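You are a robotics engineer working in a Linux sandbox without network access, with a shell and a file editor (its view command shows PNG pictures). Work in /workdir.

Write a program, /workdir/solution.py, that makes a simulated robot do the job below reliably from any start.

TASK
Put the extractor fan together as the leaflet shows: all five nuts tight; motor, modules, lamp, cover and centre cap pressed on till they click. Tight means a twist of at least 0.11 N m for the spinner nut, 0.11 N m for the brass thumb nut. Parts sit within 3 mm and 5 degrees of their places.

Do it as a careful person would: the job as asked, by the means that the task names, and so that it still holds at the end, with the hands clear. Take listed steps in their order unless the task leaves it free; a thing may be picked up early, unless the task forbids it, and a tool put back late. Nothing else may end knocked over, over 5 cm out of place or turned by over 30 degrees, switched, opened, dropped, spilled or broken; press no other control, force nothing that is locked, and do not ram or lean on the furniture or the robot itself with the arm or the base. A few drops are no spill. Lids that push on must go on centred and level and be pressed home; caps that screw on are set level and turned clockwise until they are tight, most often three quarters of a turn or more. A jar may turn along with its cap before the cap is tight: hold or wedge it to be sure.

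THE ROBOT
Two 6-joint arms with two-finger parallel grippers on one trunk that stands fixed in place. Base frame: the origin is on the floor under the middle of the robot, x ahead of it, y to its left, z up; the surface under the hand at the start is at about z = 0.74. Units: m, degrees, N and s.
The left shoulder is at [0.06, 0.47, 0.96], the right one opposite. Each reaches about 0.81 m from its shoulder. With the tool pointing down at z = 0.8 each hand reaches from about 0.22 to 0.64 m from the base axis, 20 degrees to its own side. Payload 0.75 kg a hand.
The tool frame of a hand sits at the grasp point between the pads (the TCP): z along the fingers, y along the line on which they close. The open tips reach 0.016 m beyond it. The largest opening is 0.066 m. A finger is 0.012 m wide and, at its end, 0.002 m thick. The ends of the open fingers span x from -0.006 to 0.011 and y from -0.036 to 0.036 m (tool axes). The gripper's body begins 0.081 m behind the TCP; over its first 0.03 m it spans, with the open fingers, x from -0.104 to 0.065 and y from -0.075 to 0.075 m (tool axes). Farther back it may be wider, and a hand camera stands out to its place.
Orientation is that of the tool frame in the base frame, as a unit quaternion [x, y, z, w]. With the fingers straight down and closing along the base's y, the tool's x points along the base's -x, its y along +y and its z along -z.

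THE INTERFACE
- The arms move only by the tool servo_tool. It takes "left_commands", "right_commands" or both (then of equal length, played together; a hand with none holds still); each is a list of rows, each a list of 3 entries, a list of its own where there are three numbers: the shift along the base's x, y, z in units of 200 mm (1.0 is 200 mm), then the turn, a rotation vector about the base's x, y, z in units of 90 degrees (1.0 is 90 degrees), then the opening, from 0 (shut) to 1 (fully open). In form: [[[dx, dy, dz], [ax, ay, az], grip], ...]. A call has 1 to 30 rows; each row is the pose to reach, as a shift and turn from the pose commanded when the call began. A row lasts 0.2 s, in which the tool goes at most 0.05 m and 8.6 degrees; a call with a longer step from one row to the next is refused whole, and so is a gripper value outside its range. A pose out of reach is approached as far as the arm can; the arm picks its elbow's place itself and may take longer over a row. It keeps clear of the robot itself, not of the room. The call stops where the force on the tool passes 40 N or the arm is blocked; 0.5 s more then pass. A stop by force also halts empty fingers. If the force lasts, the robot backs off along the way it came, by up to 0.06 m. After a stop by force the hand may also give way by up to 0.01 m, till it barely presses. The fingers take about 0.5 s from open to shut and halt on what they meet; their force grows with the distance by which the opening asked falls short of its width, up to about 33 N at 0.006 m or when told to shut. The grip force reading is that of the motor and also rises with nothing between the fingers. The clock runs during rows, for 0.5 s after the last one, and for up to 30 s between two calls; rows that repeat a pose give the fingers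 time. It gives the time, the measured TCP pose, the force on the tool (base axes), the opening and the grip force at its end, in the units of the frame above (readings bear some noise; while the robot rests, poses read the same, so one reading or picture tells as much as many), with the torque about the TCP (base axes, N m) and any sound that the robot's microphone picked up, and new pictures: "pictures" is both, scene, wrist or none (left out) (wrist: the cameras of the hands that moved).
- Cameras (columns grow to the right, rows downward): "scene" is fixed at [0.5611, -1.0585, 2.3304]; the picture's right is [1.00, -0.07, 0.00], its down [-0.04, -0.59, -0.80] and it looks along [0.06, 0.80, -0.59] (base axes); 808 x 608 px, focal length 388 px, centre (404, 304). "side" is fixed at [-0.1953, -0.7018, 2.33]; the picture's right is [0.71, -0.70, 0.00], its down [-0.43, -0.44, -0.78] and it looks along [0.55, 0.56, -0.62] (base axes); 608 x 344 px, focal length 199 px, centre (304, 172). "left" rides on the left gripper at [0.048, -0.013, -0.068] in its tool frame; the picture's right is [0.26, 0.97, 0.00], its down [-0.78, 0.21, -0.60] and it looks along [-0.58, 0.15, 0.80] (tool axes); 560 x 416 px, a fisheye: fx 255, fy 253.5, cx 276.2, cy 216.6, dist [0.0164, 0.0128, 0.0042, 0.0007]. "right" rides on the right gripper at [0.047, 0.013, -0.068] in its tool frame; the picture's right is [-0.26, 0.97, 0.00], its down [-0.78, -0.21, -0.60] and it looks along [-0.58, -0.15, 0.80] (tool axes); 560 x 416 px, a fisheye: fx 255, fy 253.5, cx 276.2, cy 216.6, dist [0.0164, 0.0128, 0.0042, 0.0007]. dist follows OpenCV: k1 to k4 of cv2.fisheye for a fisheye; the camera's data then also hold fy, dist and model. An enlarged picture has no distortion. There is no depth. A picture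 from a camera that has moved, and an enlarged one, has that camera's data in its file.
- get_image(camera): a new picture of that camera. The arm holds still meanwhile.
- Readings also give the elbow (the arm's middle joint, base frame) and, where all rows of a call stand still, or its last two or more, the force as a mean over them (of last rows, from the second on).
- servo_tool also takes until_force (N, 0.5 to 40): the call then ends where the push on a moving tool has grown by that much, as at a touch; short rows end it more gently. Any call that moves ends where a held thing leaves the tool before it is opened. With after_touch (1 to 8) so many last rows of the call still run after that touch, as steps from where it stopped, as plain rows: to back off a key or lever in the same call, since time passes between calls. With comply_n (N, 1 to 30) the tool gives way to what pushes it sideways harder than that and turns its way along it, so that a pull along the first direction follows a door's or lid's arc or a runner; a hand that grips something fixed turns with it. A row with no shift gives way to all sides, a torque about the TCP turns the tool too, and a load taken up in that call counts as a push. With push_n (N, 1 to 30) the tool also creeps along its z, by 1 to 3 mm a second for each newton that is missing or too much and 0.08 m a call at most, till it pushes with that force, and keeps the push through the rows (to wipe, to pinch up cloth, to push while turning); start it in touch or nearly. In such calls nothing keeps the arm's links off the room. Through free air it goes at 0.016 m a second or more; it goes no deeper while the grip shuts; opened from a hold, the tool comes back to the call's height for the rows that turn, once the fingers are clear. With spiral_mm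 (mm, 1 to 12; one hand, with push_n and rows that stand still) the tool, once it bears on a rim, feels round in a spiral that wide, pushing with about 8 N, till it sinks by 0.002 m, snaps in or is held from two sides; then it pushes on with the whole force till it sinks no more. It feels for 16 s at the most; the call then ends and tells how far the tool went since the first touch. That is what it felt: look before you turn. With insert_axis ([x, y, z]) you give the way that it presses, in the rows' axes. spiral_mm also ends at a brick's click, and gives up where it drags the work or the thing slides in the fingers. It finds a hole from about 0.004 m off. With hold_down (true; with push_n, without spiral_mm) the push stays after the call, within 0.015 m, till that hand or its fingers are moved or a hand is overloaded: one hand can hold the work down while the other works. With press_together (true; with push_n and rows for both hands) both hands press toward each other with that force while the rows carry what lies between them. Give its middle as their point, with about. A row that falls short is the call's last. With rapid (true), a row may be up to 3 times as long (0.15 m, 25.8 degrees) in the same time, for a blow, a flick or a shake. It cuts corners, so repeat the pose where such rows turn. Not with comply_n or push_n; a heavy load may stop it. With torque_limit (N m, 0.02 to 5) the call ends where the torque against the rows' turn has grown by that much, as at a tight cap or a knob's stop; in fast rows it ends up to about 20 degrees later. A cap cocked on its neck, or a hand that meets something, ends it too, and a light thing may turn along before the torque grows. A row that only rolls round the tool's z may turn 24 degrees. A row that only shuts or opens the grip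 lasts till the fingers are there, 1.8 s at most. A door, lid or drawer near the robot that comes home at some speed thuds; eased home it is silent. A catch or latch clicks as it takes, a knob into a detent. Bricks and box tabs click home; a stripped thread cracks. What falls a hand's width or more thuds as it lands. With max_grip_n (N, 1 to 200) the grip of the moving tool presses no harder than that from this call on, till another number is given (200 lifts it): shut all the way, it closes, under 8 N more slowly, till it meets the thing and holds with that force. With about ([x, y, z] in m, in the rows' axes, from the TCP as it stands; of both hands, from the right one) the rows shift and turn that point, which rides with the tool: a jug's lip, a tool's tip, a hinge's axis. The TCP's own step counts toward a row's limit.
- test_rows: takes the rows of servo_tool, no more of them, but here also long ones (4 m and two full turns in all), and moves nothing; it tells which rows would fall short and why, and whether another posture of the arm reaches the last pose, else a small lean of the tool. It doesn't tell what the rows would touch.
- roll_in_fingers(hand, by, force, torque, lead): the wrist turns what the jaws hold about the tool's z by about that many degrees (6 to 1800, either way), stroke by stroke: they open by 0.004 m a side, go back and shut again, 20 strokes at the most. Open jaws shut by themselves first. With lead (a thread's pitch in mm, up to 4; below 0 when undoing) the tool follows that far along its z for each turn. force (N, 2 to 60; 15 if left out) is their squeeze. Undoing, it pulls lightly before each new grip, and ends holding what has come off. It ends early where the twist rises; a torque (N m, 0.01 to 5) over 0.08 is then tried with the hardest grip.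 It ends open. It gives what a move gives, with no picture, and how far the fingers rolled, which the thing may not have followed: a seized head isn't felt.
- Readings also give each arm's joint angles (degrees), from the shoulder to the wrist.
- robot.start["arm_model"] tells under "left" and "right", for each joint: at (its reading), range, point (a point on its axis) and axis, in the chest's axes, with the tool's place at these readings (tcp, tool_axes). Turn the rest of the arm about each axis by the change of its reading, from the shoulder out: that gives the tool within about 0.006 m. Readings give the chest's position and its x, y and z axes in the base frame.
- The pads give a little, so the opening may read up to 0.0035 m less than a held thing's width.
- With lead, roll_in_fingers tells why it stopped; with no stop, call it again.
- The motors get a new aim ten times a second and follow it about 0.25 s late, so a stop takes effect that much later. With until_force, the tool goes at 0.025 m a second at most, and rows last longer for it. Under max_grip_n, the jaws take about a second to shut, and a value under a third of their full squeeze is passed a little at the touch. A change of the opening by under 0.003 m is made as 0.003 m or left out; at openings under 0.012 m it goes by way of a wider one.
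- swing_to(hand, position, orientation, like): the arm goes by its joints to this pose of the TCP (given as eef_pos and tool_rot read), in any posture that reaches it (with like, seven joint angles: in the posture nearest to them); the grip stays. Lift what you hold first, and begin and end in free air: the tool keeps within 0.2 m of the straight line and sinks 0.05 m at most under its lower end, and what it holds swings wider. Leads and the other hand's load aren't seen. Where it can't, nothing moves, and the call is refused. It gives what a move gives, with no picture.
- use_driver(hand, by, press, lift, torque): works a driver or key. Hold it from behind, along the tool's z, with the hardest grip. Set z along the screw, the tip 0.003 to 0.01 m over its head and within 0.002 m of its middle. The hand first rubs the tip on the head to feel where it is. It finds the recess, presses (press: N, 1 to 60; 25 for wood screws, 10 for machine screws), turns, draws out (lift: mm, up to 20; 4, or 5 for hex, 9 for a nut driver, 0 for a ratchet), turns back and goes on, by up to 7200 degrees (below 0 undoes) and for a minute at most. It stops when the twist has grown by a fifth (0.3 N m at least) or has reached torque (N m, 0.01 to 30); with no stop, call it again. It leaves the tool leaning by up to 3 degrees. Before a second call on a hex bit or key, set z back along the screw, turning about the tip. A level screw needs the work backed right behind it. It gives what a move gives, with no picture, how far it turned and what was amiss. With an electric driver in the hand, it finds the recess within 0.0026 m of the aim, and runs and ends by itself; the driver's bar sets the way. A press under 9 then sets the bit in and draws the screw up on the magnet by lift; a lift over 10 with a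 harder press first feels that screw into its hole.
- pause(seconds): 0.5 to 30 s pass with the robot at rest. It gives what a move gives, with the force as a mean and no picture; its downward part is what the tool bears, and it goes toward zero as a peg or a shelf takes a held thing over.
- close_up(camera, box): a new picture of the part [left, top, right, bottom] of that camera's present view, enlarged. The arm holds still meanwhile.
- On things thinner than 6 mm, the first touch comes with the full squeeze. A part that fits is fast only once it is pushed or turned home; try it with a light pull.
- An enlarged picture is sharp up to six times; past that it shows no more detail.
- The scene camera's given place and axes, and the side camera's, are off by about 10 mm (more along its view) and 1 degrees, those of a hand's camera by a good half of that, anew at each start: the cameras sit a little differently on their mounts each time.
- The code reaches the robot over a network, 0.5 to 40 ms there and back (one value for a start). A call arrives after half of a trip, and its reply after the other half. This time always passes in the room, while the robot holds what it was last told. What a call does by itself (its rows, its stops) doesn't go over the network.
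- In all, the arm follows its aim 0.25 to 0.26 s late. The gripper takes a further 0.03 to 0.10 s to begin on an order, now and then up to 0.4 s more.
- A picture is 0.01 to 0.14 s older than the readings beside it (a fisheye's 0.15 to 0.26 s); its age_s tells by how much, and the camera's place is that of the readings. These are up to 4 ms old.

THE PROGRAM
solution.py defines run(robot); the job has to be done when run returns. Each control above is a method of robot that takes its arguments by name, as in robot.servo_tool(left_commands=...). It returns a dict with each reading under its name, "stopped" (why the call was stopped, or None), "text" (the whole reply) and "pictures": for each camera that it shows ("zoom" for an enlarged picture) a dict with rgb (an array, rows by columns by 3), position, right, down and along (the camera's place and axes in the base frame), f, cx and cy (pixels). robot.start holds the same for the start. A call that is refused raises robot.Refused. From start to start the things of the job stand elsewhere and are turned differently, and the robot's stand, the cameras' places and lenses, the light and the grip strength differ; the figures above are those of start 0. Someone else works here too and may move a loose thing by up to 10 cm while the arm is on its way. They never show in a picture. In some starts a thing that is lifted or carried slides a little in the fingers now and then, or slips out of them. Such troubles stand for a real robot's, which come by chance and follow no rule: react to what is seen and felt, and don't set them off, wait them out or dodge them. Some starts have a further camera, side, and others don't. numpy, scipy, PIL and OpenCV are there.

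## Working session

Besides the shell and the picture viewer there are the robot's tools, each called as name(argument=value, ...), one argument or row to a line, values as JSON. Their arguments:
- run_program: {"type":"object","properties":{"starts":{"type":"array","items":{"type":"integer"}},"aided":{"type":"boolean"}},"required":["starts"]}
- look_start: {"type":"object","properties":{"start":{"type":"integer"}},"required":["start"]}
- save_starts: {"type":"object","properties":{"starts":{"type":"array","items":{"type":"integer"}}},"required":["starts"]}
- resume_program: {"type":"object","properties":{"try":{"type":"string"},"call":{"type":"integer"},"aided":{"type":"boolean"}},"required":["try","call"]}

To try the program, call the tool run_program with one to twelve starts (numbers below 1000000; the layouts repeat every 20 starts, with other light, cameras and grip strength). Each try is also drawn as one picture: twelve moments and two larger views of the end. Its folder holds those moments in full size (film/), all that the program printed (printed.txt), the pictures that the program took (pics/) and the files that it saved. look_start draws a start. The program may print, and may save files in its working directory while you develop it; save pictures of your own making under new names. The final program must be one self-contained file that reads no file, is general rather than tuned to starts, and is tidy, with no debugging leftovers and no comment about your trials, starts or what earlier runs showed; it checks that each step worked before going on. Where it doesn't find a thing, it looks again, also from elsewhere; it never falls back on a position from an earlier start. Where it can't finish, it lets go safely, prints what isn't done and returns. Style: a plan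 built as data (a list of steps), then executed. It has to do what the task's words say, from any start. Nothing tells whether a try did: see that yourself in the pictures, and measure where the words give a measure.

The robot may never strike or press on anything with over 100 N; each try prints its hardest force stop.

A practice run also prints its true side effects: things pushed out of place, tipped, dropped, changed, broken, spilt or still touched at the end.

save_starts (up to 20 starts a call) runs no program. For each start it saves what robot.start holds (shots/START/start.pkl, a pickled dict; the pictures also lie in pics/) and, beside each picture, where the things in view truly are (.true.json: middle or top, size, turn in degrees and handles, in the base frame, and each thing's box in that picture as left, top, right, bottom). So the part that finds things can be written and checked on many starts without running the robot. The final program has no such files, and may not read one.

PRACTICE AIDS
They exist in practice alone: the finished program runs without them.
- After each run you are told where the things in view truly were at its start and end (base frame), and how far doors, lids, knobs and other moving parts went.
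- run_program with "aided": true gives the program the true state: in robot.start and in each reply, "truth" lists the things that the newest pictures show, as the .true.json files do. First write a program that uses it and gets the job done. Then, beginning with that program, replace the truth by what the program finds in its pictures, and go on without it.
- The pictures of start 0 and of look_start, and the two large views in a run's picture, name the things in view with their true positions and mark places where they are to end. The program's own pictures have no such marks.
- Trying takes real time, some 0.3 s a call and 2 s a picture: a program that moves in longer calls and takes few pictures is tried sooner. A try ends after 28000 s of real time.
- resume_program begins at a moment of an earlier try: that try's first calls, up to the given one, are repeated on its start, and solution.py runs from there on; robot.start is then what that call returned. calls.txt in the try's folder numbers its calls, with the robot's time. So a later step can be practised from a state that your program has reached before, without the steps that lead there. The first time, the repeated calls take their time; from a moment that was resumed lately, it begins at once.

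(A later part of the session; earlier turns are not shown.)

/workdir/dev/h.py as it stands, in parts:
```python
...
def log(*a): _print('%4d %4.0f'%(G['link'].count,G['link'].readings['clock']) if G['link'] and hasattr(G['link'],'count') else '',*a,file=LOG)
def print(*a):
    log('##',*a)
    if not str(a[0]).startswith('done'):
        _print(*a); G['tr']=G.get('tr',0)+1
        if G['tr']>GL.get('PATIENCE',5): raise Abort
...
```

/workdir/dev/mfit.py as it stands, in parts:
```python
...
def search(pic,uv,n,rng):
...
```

View /workdir/pics/a.png

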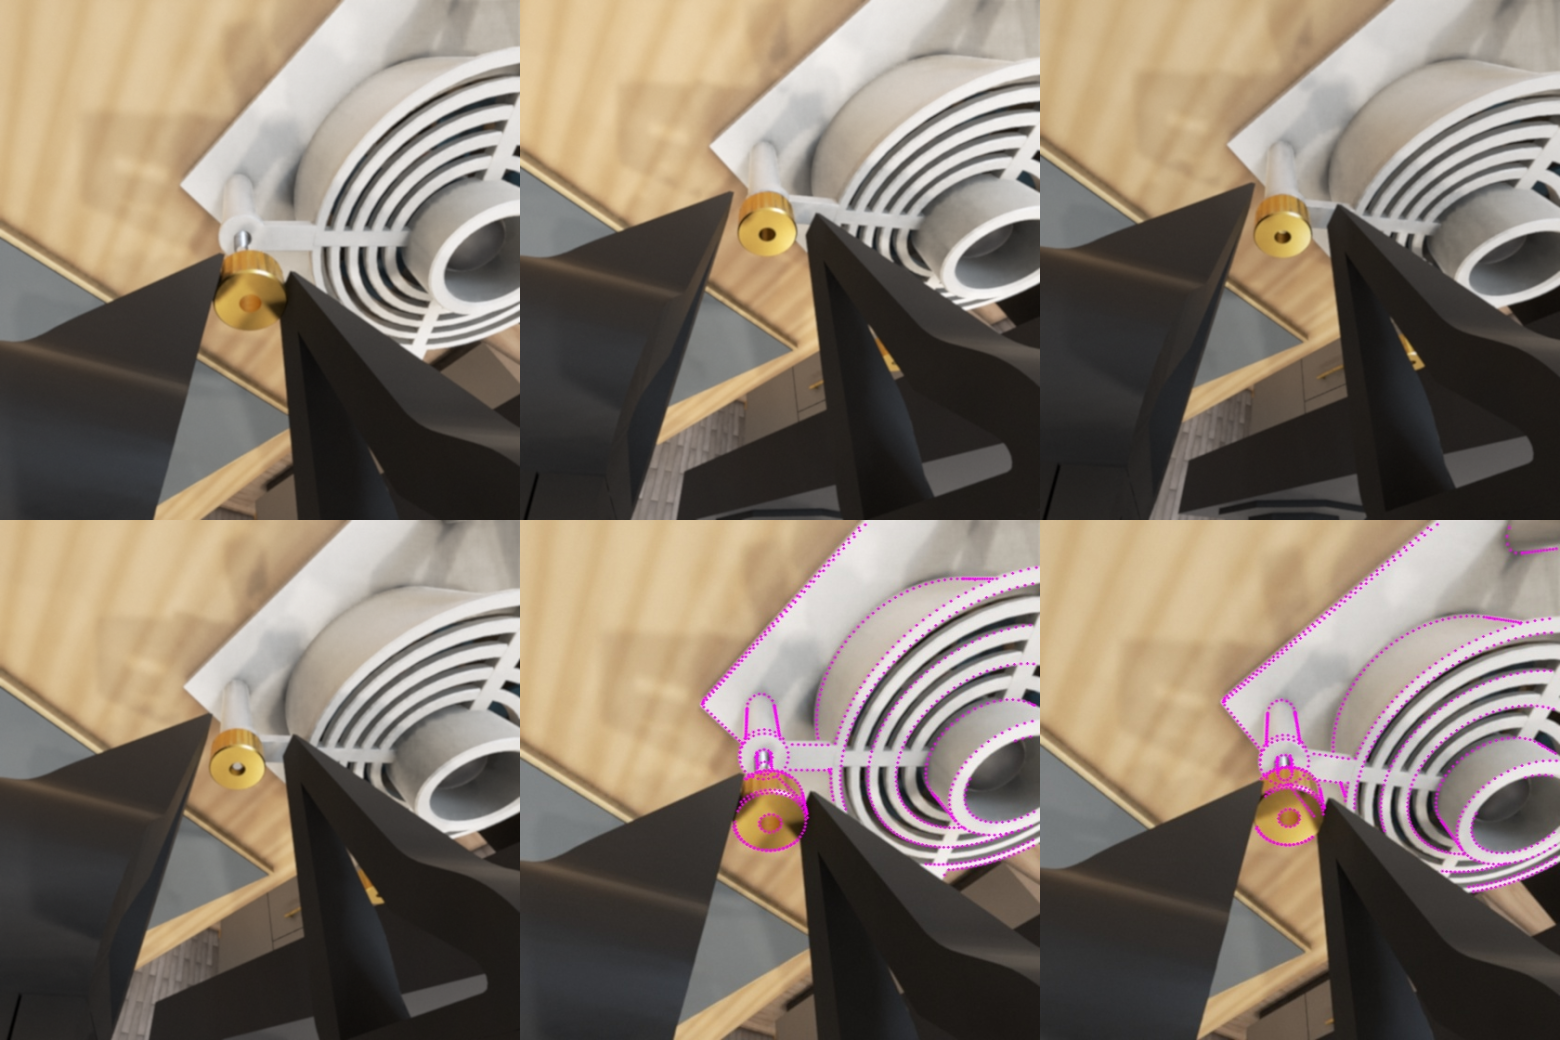

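```bash
cd /workdir; cat > /tmp/a.py <<'E'
import re,glob,numpy as np
for d in sorted(glob.glob('runs/05[23]_start*')):
    L=open(d+'/log.txt').read()
    a=L.index('== 1'); b=L.index('== 3'); c=L.index('== 4')
    sc=lambda s:[float(x) for x in re.findall(r'   housing (\d\.\d\d)',s)]
    l,r,rest=sc(L[:a]),sc(L[b:c]),sorted(sc(L[c:]))
    print(d[5:],'L %.2f R %.2f'%(np.median(l),np.median(r)),'med %.2f'%np.median(rest),'low',' '.join('%.2f'%x for x in rest[:12]))
E
python3 /tmp/a.py
```

```text
052_start20 L 0.68 R 0.67 med 0.60 low 0.25 0.42 0.45 0.48 0.49 0.51 0.52 0.52 0.52 0.53 0.53 0.53
052_start22 L 0.66 R 0.67 med 0.60 low 0.39 0.43 0.44 0.45 0.45 0.45 0.47 0.48 0.49 0.49 0.50 0.51
052_start24 L 0.66 R 0.68 med 0.57 low 0.42 0.46 0.47 0.47 0.47 0.47 0.48 0.48 0.49 0.49 0.49 0.49
052_start28 L 0.68 R 0.62 med 0.61 low 0.49 0.50 0.51 0.51 0.52 0.52 0.52 0.52 0.53 0.53 0.56 0.56
052_start30 L 0.68 R 0.66 med 0.65 low 0.64 0.65 0.65 0.67 0.69
052_start31 L 0.66 R 0.66 med 0.60 low 0.48 0.48 0.48 0.49 0.49 0.49 0.50 0.50 0.50 0.50 0.51 0.51
052_start34 L 0.64 R 0.63 med 0.58 low 0.49 0.52 0.52 0.52 0.53 0.53 0.53 0.53 0.54 0.54 0.54 0.54
052_start35 L 0.69 R 0.64 med 0.64 low 0.55 0.58 0.59 0.61 0.62 0.62 0.62 0.63 0.63 0.64 0.64 0.64
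053_start21 L 0.67 R 0.69 med 0.61 low 0.40 0.49 0.49 0.50 0.51 0.51 0.52 0.52 0.53 0.54 0.54 0.55
053_start23 L 0.65 R 0.62 med 0.58 low 0.17 0.45 0.46 0.50 0.52 0.53 0.53 0.53 0.54 0.54 0.54 0.54
053_start25 L 0.64 R 0.64 med 0.59 low 0.38 0.42 0.45 0.46 0.48 0.48 0.50 0.51 0.51 0.52 0.52 0.53
053_start26 L 0.69 R 0.65 med 0.55 low 0.39 0.40 0.40 0.40 0.41 0.42 0.42 0.42 0.42 0.43 0.43 0.43
053_start27 L 0.61 R 0.67 med 0.52 low 0.38 0.38 0.39 0.39 0.39 0.40 0.40 0.40 0.40 0.40 0.41 0.41
053_start29 L 0.64 R 0.61 med 0.60 low 0.52 0.53 0.54 0.54 0.55 0.55 0.55 0.55 0.55 0.55 0.57 0.57
053_start32 L 0.67 R 0.69 med 0.64 low 0.27 0.35 0.37 0.59 0.59 0.60 0.60 0.60 0.61 0.61 0.63 0.64
053_start33 L 0.66 R 0.63 med 0.57 low 0.45 0.47 0.48 0.48 0.49 0.52 0.52 0.52 0.52 0.52 0.52 0.53
053_start36 L 0.69 R 0.62 med 0.66 low 0.47 0.49 0.53 0.53 0.55 0.56 0.59 0.61 0.65 0.65 0.66 0.67
053_start37 L 0.69 R 0.62 med 0.69 low 0.40 0.49 0.54 0.55 0.55 0.56 0.59 0.63 0.68 0.68 0.69 0.69
053_start38 L 0.67 R 0.61 med 0.59 low 0.11 0.32 0.33 0.33 0.34 0.36 0.49 0.55 0.55 0.55 0.56 0.57
053_start39 L 0.69 R 0.69 med 0.60 low 0.50 0.51 0.52 0.53 0.54 0.54 0.55 0.55 0.55 0.56 0.56 0.56
```

```bash
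cd /workdir; for r in 052_start20 052_start22 052_start24 053_start21 053_start25 053_start26 053_start32 053_start37 053_start38; do echo $r; grep -n -E "^ *[0-9]+ +[0-9]+ +housing 0\.([0-3][0-9]|4[0-2])" runs/$r/log.txt | cut -c1-110 | head -12; done
```

```text
052_start20
257: 477  694   housing 0.25 [-1.8 -8.2 -0. ] [ 0.  -0.  -5.5]
406: 830 1218   housing 0.42 [ 2.3 -0.9 -0.1] [-0.  -0.  -0.6]
052_start22
286: 557  868   housing 0.39 [ 3.4 -4.9  0. ] [-0.  0. -3.]
052_start24
319: 662  997   housing 0.42 [-9.  -6.6  0. ] [-0.   0.   0.9]
053_start21
288: 567  844   housing 0.40 [-9.6 -3.8 -0. ] [-0.1 -0.   8.1]
053_start25
209: 378  576   housing 0.38 [ 0.9 -0.4  0. ] [-0.  -0.  -0.4]
346: 714 1050   housing 0.42 [-9.6 -7.9  0. ] [-0. -0.  1.]
053_start26
284: 551  830   housing 0.40 [ 6.6 10.1 -0.1] [-0.  -0.   6.5]
288: 562  847   housing 0.39 [-11.2  -7.7  -0. ] [ 0.  -0.  -3.8]
291: 570  860   housing 0.42 [-0.7  0.1  0. ] [-0.   0.   1.9]
299: 589  892   housing 0.41 [-1.2  0.3  0. ] [-0.   0.   0.8]
305: 605  918   housing 0.40 [-5.2 -5.5 -0.1] [-0.  -0.  -2.8]
310: 615  930   housing 0.42 [-6.4 -8.5  0. ] [ 0.   0.  -4.9]
314: 628  944   housing 0.42 [ 3.5  5.9 -0. ] [-0.  -0.   3.7]
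319: 638  954   housing 0.40 [-5.2 -7.1 -0. ] [ 0.   0.  -4.5]
327: 656  974   housing 0.42 [0.5 1.3 0. ] [0.  0.  1.1]
053_start32
140: 236  390   housing 0.37 [-3.9  3.2  0. ] [0.  0.  3.9]
144: 244  398   housing 0.35 [-5.6 -4.3  0.1] [ 0.   0.  -9.1]
146: 248  407   housing 0.27 [-5.7  4.3  0. ] [0.  0.  8.9]
053_start37
107: 166  293   housing 0.40 [-0.6  0.1  0.2] [ 0.   0.  -0.1]
053_start38
386: 727 1206   housing 0.11 [ 3.4 -1.6 -0.1] [-0.  -0.1 -6.6]
388: 729 1216   housing 0.33 [-1.4 -0.9 -4.4] [-0.   2.  -0.2]
390: 733 1222   housing 0.34 [-4.3  1.9 -4.2] [0.  2.  1.6]
392: 735 1232   housing 0.32 [-2.7 -0.5 -4.6] [ 0.1  2.2 -0.3]
394: 739 1238   housing 0.36 [-4.3  0.9 -4.5] [ 0.1  2.1 -1.1]
396: 741 1248   housing 0.33 [-1.4 -0.3 -4.6] [0.1 2.2 0.1]
```

```bash
cd /workdir; sed -n 128,160p runs/053_start32/log.txt | cut -c1-170; echo; grep -n "##" runs/053_start25/log.txt | grep -v done | cut -c1-150;  awk '/== 8 /,/== 9 /' runs/053_start25/log.txt | cut -c1-170; awk '/== 14 /,/== 15 /' runs/052_start20/log.txt | cut -c1-170
```

```text
 207  346   housing 0.66 [-1.4  0.7  0. ] [-0.  0. -0.]
 208  347    centre [ 2.3  1.  -0.4] -> [ 0.6  0.7 -0.5] n 1
 211  352    roll None 159 [-2.9 -0.2  1.8] F 1.2 M 0.06 w 22.9
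 215  358   housing 0.65 [-2.3  0.6 -0. ] [-0.  -0.  -0.3]
 217  360    centre [-0.3  1.8 -2.8] -> [-0.  -0.2  0.2] n 2
 220  367    roll None 160 [-4.6  0.5  0. ] F 2.7 M 0.05 w 23.0
 223  370    centre [-1.1 -3.4 -0.2] -> [-1.8 -0.6 -0.6] n 1
 225  373   housing 0.61 [-3.2 -1.8 -0. ] [-0.   0.  -6.2]
 227  376    centre [ 1.   3.8 -1.3] -> [ 0.2  0.5 -0.7] n 2
 230  383    > servo_tool  stopped in row 15 (left hand): the torque grew by the amount asked; the commanded pose is now the measured one
 231  384    roll the torque grew 152 [-4.3  0.3  0.1] F -4.0 M 0.01 w 22.4
 234  387    centre [-2.9 -2.6 -0.3] -> [-1.4 -1.4 -0.3] n 1
 236  390   housing 0.37 [-3.9  3.2  0. ] [0.  0.  3.9]
 237  392    centre [ 1.   1.6 -0.4] -> [ 0.3  0.1 -0.7] n 1
 240  395    > servo_tool  stopped in row 3 (left hand): the torque grew by the amount asked; the commanded pose is now the measured one
 241  396    roll the torque grew -146 [-5.  -0.2  0.7] F -4.5 M 0.0 w 22.7
 244  398   housing 0.35 [-5.6 -4.3  0.1] [ 0.   0.  -9.1]
 244  398 ## spinner nut: the housing is not where it was; trying again
 248  407   housing 0.27 [-5.7  4.3  0. ] [0.  0.  8.9]
 248  407   search housing 0.68 [315.4   2.6 740.1] L0 h-132
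 250  414   housing 0.64 [-0.1  0.6  0.1] [0.2 0.1 0.1]
 250  414   seated 0.67 [-0.1  0.   0.3] L0 h0
 255  423    settle True [-0.4 -0.6  0.6] F 3.2 n 3
 257  424   housing 0.66 [-0.6  3.6 -0.3] [-0.1  0.   6.8]
 258  425    centre [-0.3  2.2  0.6] -> [ 1.1 -0.4  0.9] n 1
 261  428    > servo_tool  stopped in row 3 (left hand): the torque grew by the amount asked; the commanded pose is now the measured one
 262  429    roll the torque grew -151 [-2.6 -2.8 -0.8] F 0.6 M 0.11 w 22.4
 265  432   housing 0.59 [ 0.1 -3.2  0.2] [ 0.   0.  -6.1]
 265  432   seated 0.66 [-0. -0. -0.] L1 h-0
 265  432 ## done: tighten the spinner nut
 265  432 == 10 press the lamp in (real 768 s, cpu 65)
 265  432   hold right pitch 0 lean 0 w 14.0  0.1s
 268  440   loose lamp 0.66 (other way 0.19) [ 489.9 -458.2  747.8] L1 h-0 moved [-4.1  3.4  7.7]

102: 144  261 ## impeller: the impeller did not go in; trying again
210: 378  576 ## terminal cover: the housing is not where it was; trying again
224: 435  638 ## terminal cover: the right hand stopped: stopped in row 2 (right hand): the force on the tool passed its limit at 42 N (the readings a
287: 574  834 ## thumb nut: no hand can take the thumb nut; trying again
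294: 586  859 ## thumb nut: no hand can take the thumb nut; trying again
 126  238 == 8 put the impeller on (real 446 s, cpu 54)
 126  238   hold left pitch 0 lean 0 w 34.0  0.1s
 128  242   loose impeller 0.65 (other way 0.00) [338.8 322.3 748.9] L0 h49 moved [-0.6  0.1  0.7]
 128  242   hold left pitch 0 lean 0 w 34.0  0.1s
 131  246    settle True [-0.4 -0.3 -0.6] F 5.0 n 2
 132  248   grab miss [-0.6 -0.2 -0.4] w 32.7
 134  252   housing 0.64 [-0.   0.2 -0. ] [0. 0. 0.]
 134  252   held 0.63 [ 1.4 -0.  31.2] L0.6 slid [-0.4  0.1  0.3] [0.5 0.3 0.4] w 32.7
 138  256    settle True [-0.5 -0.2 -1.3] F 2.7 n 3
 144  261    descend [-0.2  0.8 -4.7] F 14.4/10.6 n 6
 144  261    descend [ -0.2   0.8 -28.7] F 14.4/10.6 n 0
 144  261   inserted [-0.1 -0.8 28.7] L0 h-0
 144  261 ## impeller: the impeller did not go in; trying again
 147  264   housing 0.63 [-0.1 -0.  -0. ] [-0. -0.  0.]
 147  264   held 0.61 [ 1.4 -0.1 31.2] L0.7 slid [ 0. -0. -0.] [0.  0.  0.1] w 32.7
 151  268    settle True [-0.3  0.4 -1.4] F 3.6 n 3
 159  276    descend [-0.   0.5  4.5] F 5.1/9.6 n 8
 165  281    descend [0.2 0.  0.4] F 10.4/9.6 n 6
 165  281   inserted [-0.1  0.1 -0.4] L1 h0
 168  283   housing 0.60 [-0.2 -0.   0.3] [-0.   0.1  0.1]
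 168  283   seated 0.68 [-0.1  0.2 -0.3] L0 h0
 168  283 ## done: put the impeller on
 168  283 == 9 tighten the spinner nut (real 509 s, cpu 56)
 333  501 == 14 put the grille on (real 887 s, cpu 53)
 333  501   hold left pitch 0 lean 0 w 42.0  0.0s
 336  508   loose grille 0.77 (other way 0.00) [478.8 333.3 749.3] L0 h87 moved [-0.4 -0.5  0.4]
 336  508   hold left pitch 0 lean 0 w 42.0  0.1s
 339  513    settle True [ 0.7 -0.3 -0.8] F 4.1 n 2
 340  514   grab miss [ 0.1 -0.4 -0.6] w 40.9
 342  519   housing 0.63 [ 0.9 -0.7  0. ] [ 0.   0.  -0.3]
 342  519   held 0.64 [ 1.8  0.  25.7] L0.3 slid [0.4 0.1 0.1] [0.2 0.1 0. ] w 40.9
 346  523    settle True [-0.1 -0.5 -1.6] F 5.1 n 3
 354  530    descend [-0.3  0.2  1.2] F 12.7/11.0 n 8
 354  530    descend [-0.3  0.2 -3.8] F 12.7/11.0 n 0
 354  530   inserted [ 0.2 -0.2  3.8] L0 h0
 354  530 ## grille: the grille did not go in; trying again
 357  534   housing 0.63 [-0.1 -0.   0. ] [-0.  0. -0.]
 357  534   held 0.66 [ 1.5 -0.1 29. ] L0.5 slid [-0.2 -0.1  3.3] [ 0.2 -0.4  0.5] w 40.9
 362  539    settle True [-0.5 -0.2  0.1] F 4.2 n 4
 369  545    descend [-0.2 -0.4  4. ] F 5.1/10.8 n 7
 373  549    descend [-0.6 -0.7 -0.5] F 14.4/10.8 n 4
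 373  549   inserted [0.6 0.6 0.5] L0 h0
 376  552   housing 0.57 [-0.   0.2  0. ] [0.  0.  0.1]
 376  552   seated 0.74 [0.2 0.6 0.7] L0 h-0
 376  552 ## done: put the grille on
 376  552 == 15 tighten thumb nut 1 (real 990 s, cpu 56)
```

```bash
cd /workdir; awk '/== 13 /,/== 14 /' runs/053_start25/log.txt | cut -c1-190; awk '/== 13 /,/== 14 /' runs/053_start26/log.txt | cut -c1-190;  awk '/== 13 /,/== 14 /' runs/053_start33/log.txt | cut -c1-190
```

```text
 338  516 == 13 press the cover on (real 919 s, cpu 65)
 338  516   hold right pitch 10 lean 16 w 42.0  0.0s
 340  520   loose terminal cover 0.70 (other way 0.00) [ 418.7 -456.   749.4] L0 h5 moved [-5.7  0.3  7.3]
 340  520   hold right pitch 0 lean 0 w 42.0  0.0s
 342  522   loose terminal cover 0.76 (other way 0.00) [ 418.5 -456.3  749.5] L1 h5 moved [-0.1 -0.2  0.1]
 342  522   hold right pitch 0 lean 0 w 42.0  0.0s
 346  526    settle True [-0.   0.7 -0.6] F 5.2 n 3
 347  528   grab miss [-1.2  0.3 -0.3] w 41.3
 349  533   housing 0.48 [-0.2  0.1 -0. ] [ 0. -0. -0.]
 349  533   held 0.70 [ 0.2  0.4 36.6] L0.8 slid [-0.3  0.1  0.3] [-0.8 -0.3  0.2] w 41.3
 352  537    settle True [-0.4 -0.5 -2.4] F 3.7 n 2
 356  541    descend [-1.2 -1.6 -8.3] F 13.4/11.0 n 4
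 357  557    spiral ['the right tool went since the first touch: [0.0004, -0.0042, -0.0042]']
 358  558   inserted [0.8 2.3 4.2] L2 h-0
 374  573   press False F 32.5 moved [ 0.2 -0.2 -0.9]
 378  576   housing 0.38 [ 0.9 -0.4  0. ] [-0.  -0.  -0.4]
 378  576 ## terminal cover: the housing is not where it was; trying again
 382  583   housing 0.53 [ 1.1 -0.7  0.1] [-0.  -0.  -0.5]
 384  585   housing 0.51 [-0.2  0.4 -0.1] [ 0.   0.  -0.1]
 384  585   seated 0.59 [0.3 1.5 4. ] L4 h-0
 389  592    descend [ 0.7  0.1 -5.6] F 12.7/10.7 n 3
 400  602   press False F 36.2 moved [-0.  -0.2  0. ]
 402  604   housing 0.45 [ 0.2 -0.1  0. ] [ 0.  -0.   0.1]
 402  604   seated 0.60 [0.4 1.4 4. ] L4 h-0
 407  610    descend [-0.6  0.3 -5.2] F 13.9/11.9 n 3
 417  619   press False F 34.5 moved [ 0.  -0.3  0. ]
 419  621   housing 0.46 [ 0.1 -0.2 -0. ] [-0.   0.  -0.1]
 419  621   seated 0.57 [0.4 1.3 4.2] L4 h0
 425  628    descend [-0.7 -0.7 -5.4] F 13.8/12.3 n 4
 434  637    > servo_tool  stopped in row 2 (right hand): the force on the tool passed its limit at 42 N (the readings are from after the stop); the commanded pose is now the measured one
 435  638 ## terminal cover: the right hand stopped: stopped in row 2 (right hand): the force on the tool passed its limit at 42 N (the readings are from after the stop); the commanded pose 
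 439  643   housing 0.54 [ 0.  -0.1  0. ] [-0.  -0.   0.1]
 441  644   housing 0.53 [-0.1  0.  -0. ] [0. 0. 0.]
 441  644   seated 0.64 [-0.   0.2  1.2] L0 h1
 449  653    descend [-1.1  0.8 -1.1] F 13.0/11.4 n 6
 452  656    > servo_tool snap 
 452  656   press True F 20.9 moved [-0.5 -0.5 -1.1]
 453  658 ## done: press the cover on
 453  658 == 14 put the grille on (real 1150 s, cpu 71)
 343  525 == 13 press the cover on (real 888 s, cpu 59)
 343  525   hold right pitch 0 lean 0 w 42.0  0.0s
 345  528   loose terminal cover 0.80 (other way 0.00) [ 517.6 -350.8  749.4] L1 h137 moved [-0.9 -0.4  0.4]
 345  528   hold right pitch 0 lean 0 w 42.0  0.0s
 351  535    settle True [-0.4 -0.   0.6] F 3.8 n 5
 352  536   grab miss [-0.4 -0.2  0.9] w 41.0
 354  540   housing 0.46 [-0.3 -0.1 -0. ] [ 0.  -0.   0.2]
 354  540   held 0.67 [ 1.5  0.1 35.6] L0.4 slid [ 0.  -0.   0.5] [-0.3  0.3 -0.2] w 41.0
 358  545    settle True [-0.   0.5 -1.5] F 4.0 n 3
 361  548    descend [-1.9 -0.7 -7.7] F 12.7/10.7 n 3
 362  564    spiral ['the right tool went since the first touch: [0.0003, -0.002, -0.0041]']
 363  565   inserted [-0.9 -2.5  3.9] L2 h0
 379  580    > servo_tool  stopped in row 2 (right hand): the force on the tool passed its limit at 40 N (the readings are from after the stop); the commanded pose is now the measured one
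 380  581 ## terminal cover: the right hand stopped: stopped in row 2 (right hand): the force on the tool passed its limit at 40 N (the readings are from after the stop); the commanded pose 
 383  584   housing 0.50 [ 0.6 -0.7  0. ] [-0.  -0.  -1.4]
 383  584   held 0.71 [ 3.8 -0.6 34.8] L6.1 slid [ 0.5 -0.2 -0.8] [ 1.6  5.7 -0. ] w 41.4
 389  591    settle True [-0.2  0.4  0. ] F 2.2 n 5
 393  595    descend [-1.2 -0.2 -7.7] F 11.1/11.0 n 4
 394  598    > servo_tool  stopped in row 3 (right hand): it sank and bears again, or is held from two sides; the commanded pose is now the measured one
 394  598    spiral ['the right tool went since the first touch: [0.0003, 0.0006, -0.0066]', 'stopped in row 3 (right hand): it sank and bears again, or is held from two sides; the commanded
 395  599   inserted [ 0.8 -1.8  1.4] L1 h1
 406  609    > servo_tool snap 
 406  609   press True F 18.2 moved [-0.1 -1.2 -1.8]
 409  612 ## done: press the cover on
 409  612 == 14 put the grille on (real 1053 s, cpu 62)
 332  503 == 13 press the cover on (real 873 s, cpu 60)
 332  503   hold right pitch 0 lean 0 w 42.0  0.0s
 334  508   loose terminal cover 0.74 (other way 0.00) [ 576.5 -334.3  748.4] L1 h55 moved [-0.2  0.3  0.3]
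 334  508   hold right pitch 0 lean 0 w 42.0  0.0s
 337  512    settle True [ 0.6  0.7 -0.6] F 4.2 n 2
 338  513   grab miss [ 0.9 -0.3 -0.3] w 41.3
 340  517   housing 0.45 [ 0.7 -0.8 -0. ] [ 0.  -0.  -1.1]
 340  517   held 0.71 [ 1.1  0.1 36.7] L0.3 slid [0.9 0.1 0.4] [0.1 0.2 0.1] w 41.3
 350  527    settle False [-0.8  0.2  0.1] F 5.2 n 9
 353  530    descend [ 0.4 -0.3 -8.2] F 11.4/10.6 n 3
 354  547    spiral ['the right tool went since the first touch: [-0.002, 0.0001, -0.0047]']
 355  548   inserted [0.7 2.5 3.5] L1 h1
 371  563   press False F 32.0 moved [-0.  -0.5 -1.6]
 375  567   housing 0.52 [-0.2  0.8 -0. ] [-0.   0.   1.2]
 375  567   seated 0.32 [0.1 1.  3.5] L2 h0
 377  571   housing 0.59 [-0.1  0.5  0.1] [ 0.  -0.  -0.2]
 379  572   housing 0.53 [ 0.4 -0.9 -0.1] [-0.  0.  0.]
 379  572   seated 0.55 [-0.2  1.7  3.4] L5 h-0
 384  581    descend [ 0.1 -0.3 -5.6] F 11.7/11.1 n 3
 394  590   press False F 35.2 moved [-0.1 -0.2 -0.4]
 396  592   housing 0.47 [-0.4  0.3  0. ] [ 0. -0.  0.]
 396  592   seated 0.52 [-0.4  2.1  4.1] L4 h-0
 401  599    descend [-0.2  0.6 -5.2] F 12.8/11.3 n 3
 412  609   press False F 34.4 moved [-0.3 -0.2 -0.4]
 414  611   housing 0.48 [-0.  -0.1 -0. ] [-0.  0.  0.]
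 414  611   seated 0.51 [-0.1  1.9  3.7] L4 h0
 419  617    descend [-0.4  0.6 -5.6] F 12.0/11.5 n 3
 430  627    > servo_tool  stopped in row 2 (right hand): the force on the tool passed its limit at 40 N (the readings are from after the stop); the commanded pose is now the measured one
 431  628 ## terminal cover: the right hand stopped: stopped in row 2 (right hand): the force on the tool passed its limit at 40 N (the readings are from after the stop); the commanded pose 
 435  634   housing 0.59 [0.1 0.7 0.1] [ 0. -0.  0.]
 437  635   housing 0.54 [ 0.  -0.2 -0.1] [-0.  0.  0.]
 437  635   seated 0.60 [-0.2 -0.   1.3] L0 h1
 445  644    descend [-0.7 -1.5 -1.1] F 11.8/10.4 n 6
 449  648    > servo_tool snap 
 449  648   press True F 16.9 moved [-0.2 -0.7 -1. ]
 450  650 ## done: press the cover on
 450  650 == 14 put the grille on (real 1118 s, cpu 65)
```

```bash
cd /workdir; cat > /tmp/a.py <<'E'
import re,glob,collections,numpy as np
S=collections.defaultdict(list); F=collections.defaultdict(list); SP=collections.Counter()
for d in sorted(glob.glob('runs/04[5-9]_start*')+glob.glob('runs/05[0-3]_start*')):
    try: L=open(d+'/log.txt').read().split('\n')
    except: continue
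    step=None
    for i,l in enumerate(L):
        m=re.search(r'== (\d+) (.*) \(real',l)
        if m: step=re.sub(r' \d','',m.group(2))
        m=re.search(r'inserted \[(.*)\]',l)
        if m:
            z=float(m.group(1).split()[2]); nx=' '.join(L[i+1:i+3]); sp='spiral' in L[i-1] or 'spiral' in L[i-2]
            S[step].append('%.1f%s%s'%(z,'s'*sp,'!' if 'press False' in nx or '##' in L[i+1] else ''))
        m=re.search(r'press True F ([\d.]+)',l)
        if m: F[step].append(float(m.group(1)))
for k,v in S.items(): print(k,' '.join(sorted(v,key=lambda s:float(s.strip('s!')))),'\n    F',sorted(F[k])[-6:])
E
python3 /tmp/a.py
```

```text
press the motor in 0.8s 0.9 1.1s 1.2 1.2 1.3 1.3 1.3 1.3 1.3s 1.4 1.4 1.4 1.4 1.4s 1.4 1.4 1.4 1.5 1.5 1.5 1.5 1.6 1.6 1.6 1.6 
    F [22.5, 23.0, 23.1, 23.1, 24.8, 25.7]
put the impeller on -1.3 -1.1 -1.0 -1.0 -0.9 -0.9 -0.8 -0.8 -0.8 -0.8 -0.8 -0.7 -0.7 -0.7 -0.6 -0.6 -0.6 -0.6 -0.5 -0.5 -0.4 -0.4 -0.4 -0.3 -0.3 -0.1 27.5! 28.7! 
    F []
tighten the spinner nut 3.8s 4.0s 5.2 5.3 5.3 5.3 5.5 5.5 5.5 5.6 5.7 5.8 5.9 5.9 5.9 5.9 6.0 6.0 6.0 6.1 6.1 6.1 6.2 6.2 6.3 
    F []
press the lamp in -0.2! -0.1 0.1 0.2 0.3 0.3 0.3 0.4 0.5 0.5 0.5 0.5 0.6 0.6 0.7 0.7 0.8 0.8 0.8 0.8 1.0 1.0 1.0 1.2 
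    F [18.6, 19.8, 20.0, 21.7, 23.1, 23.4]
press the humidity sensor in 0.0 -0.0 0.0 0.0 0.2s 0.2 0.3s 0.3s 0.3 0.3 0.4 0.4 0.5 0.6 0.7 0.7 0.8 0.8 0.8 0.9 1.0s 1.2 1.2 1.3s 
    F [20.0, 20.9, 24.3, 24.4, 26.1, 27.8]
press the timer in -0.6s! -0.6s! -0.6s! -0.5s! -0.4s! -0.4s! -0.4s! -0.3s! -0.0s! -0.0s! 0.6s! 1.1s! 4.1 4.3 4.3 4.4 4.6 4.7 4.8 4.8 4.9 
    F [13.3, 13.4, 13.6, 14.0, 15.6, 17.1]
press the cover on -1.5s! -0.4s! -0.0s! 0.1 1.0 1.1 1.2 1.3 1.3 1.3 1.3 1.3s 1.4s 1.5 1.6s 1.8 1.8 3.5s! 3.9s 4.2s! 
    F [19.4, 20.1, 20.3, 20.9, 21.3, 22.5]
put the grille on 0.0s -0.0 0.1 0.2 0.2 0.2 0.2 0.3 0.3 0.3 0.3 0.4 0.5 0.5 0.5 0.5 0.6 0.7 0.8 3.8! 
    F []
tighten thumb nut -0.3 2.3s 3.2s 3.2 3.8s 4.0 4.0 4.1 4.1 4.1 4.1 4.1 4.3 4.3 4.3 4.3 4.3 4.3 4.4 4.4 4.4 4.4 4.4 4.4 4.4 4.5 4.5 4.5 4.5 4.5 4.5 4.6 4.6 4.6 4.6 4.7 4.7 4.7 4.7 4.8 4.8 4.8 4.8 4.8 4.8 4.8 4.8 4.9 4.9s 4.9 4.9 4.9 5.0 5.0 5.0 5.0 5.1 5.1 5.1 5.2 5.2 5.2 5.3 5.3 5.3 
    F []
press the centre cap on 0.7 1.0 1.0 1.2 1.3 1.4 1.4 1.4 1.5 1.5 1.5 1.5 1.6 1.6 1.9 
    F [14.5, 14.6, 15.3, 17.4, 17.5, 20.6]
```

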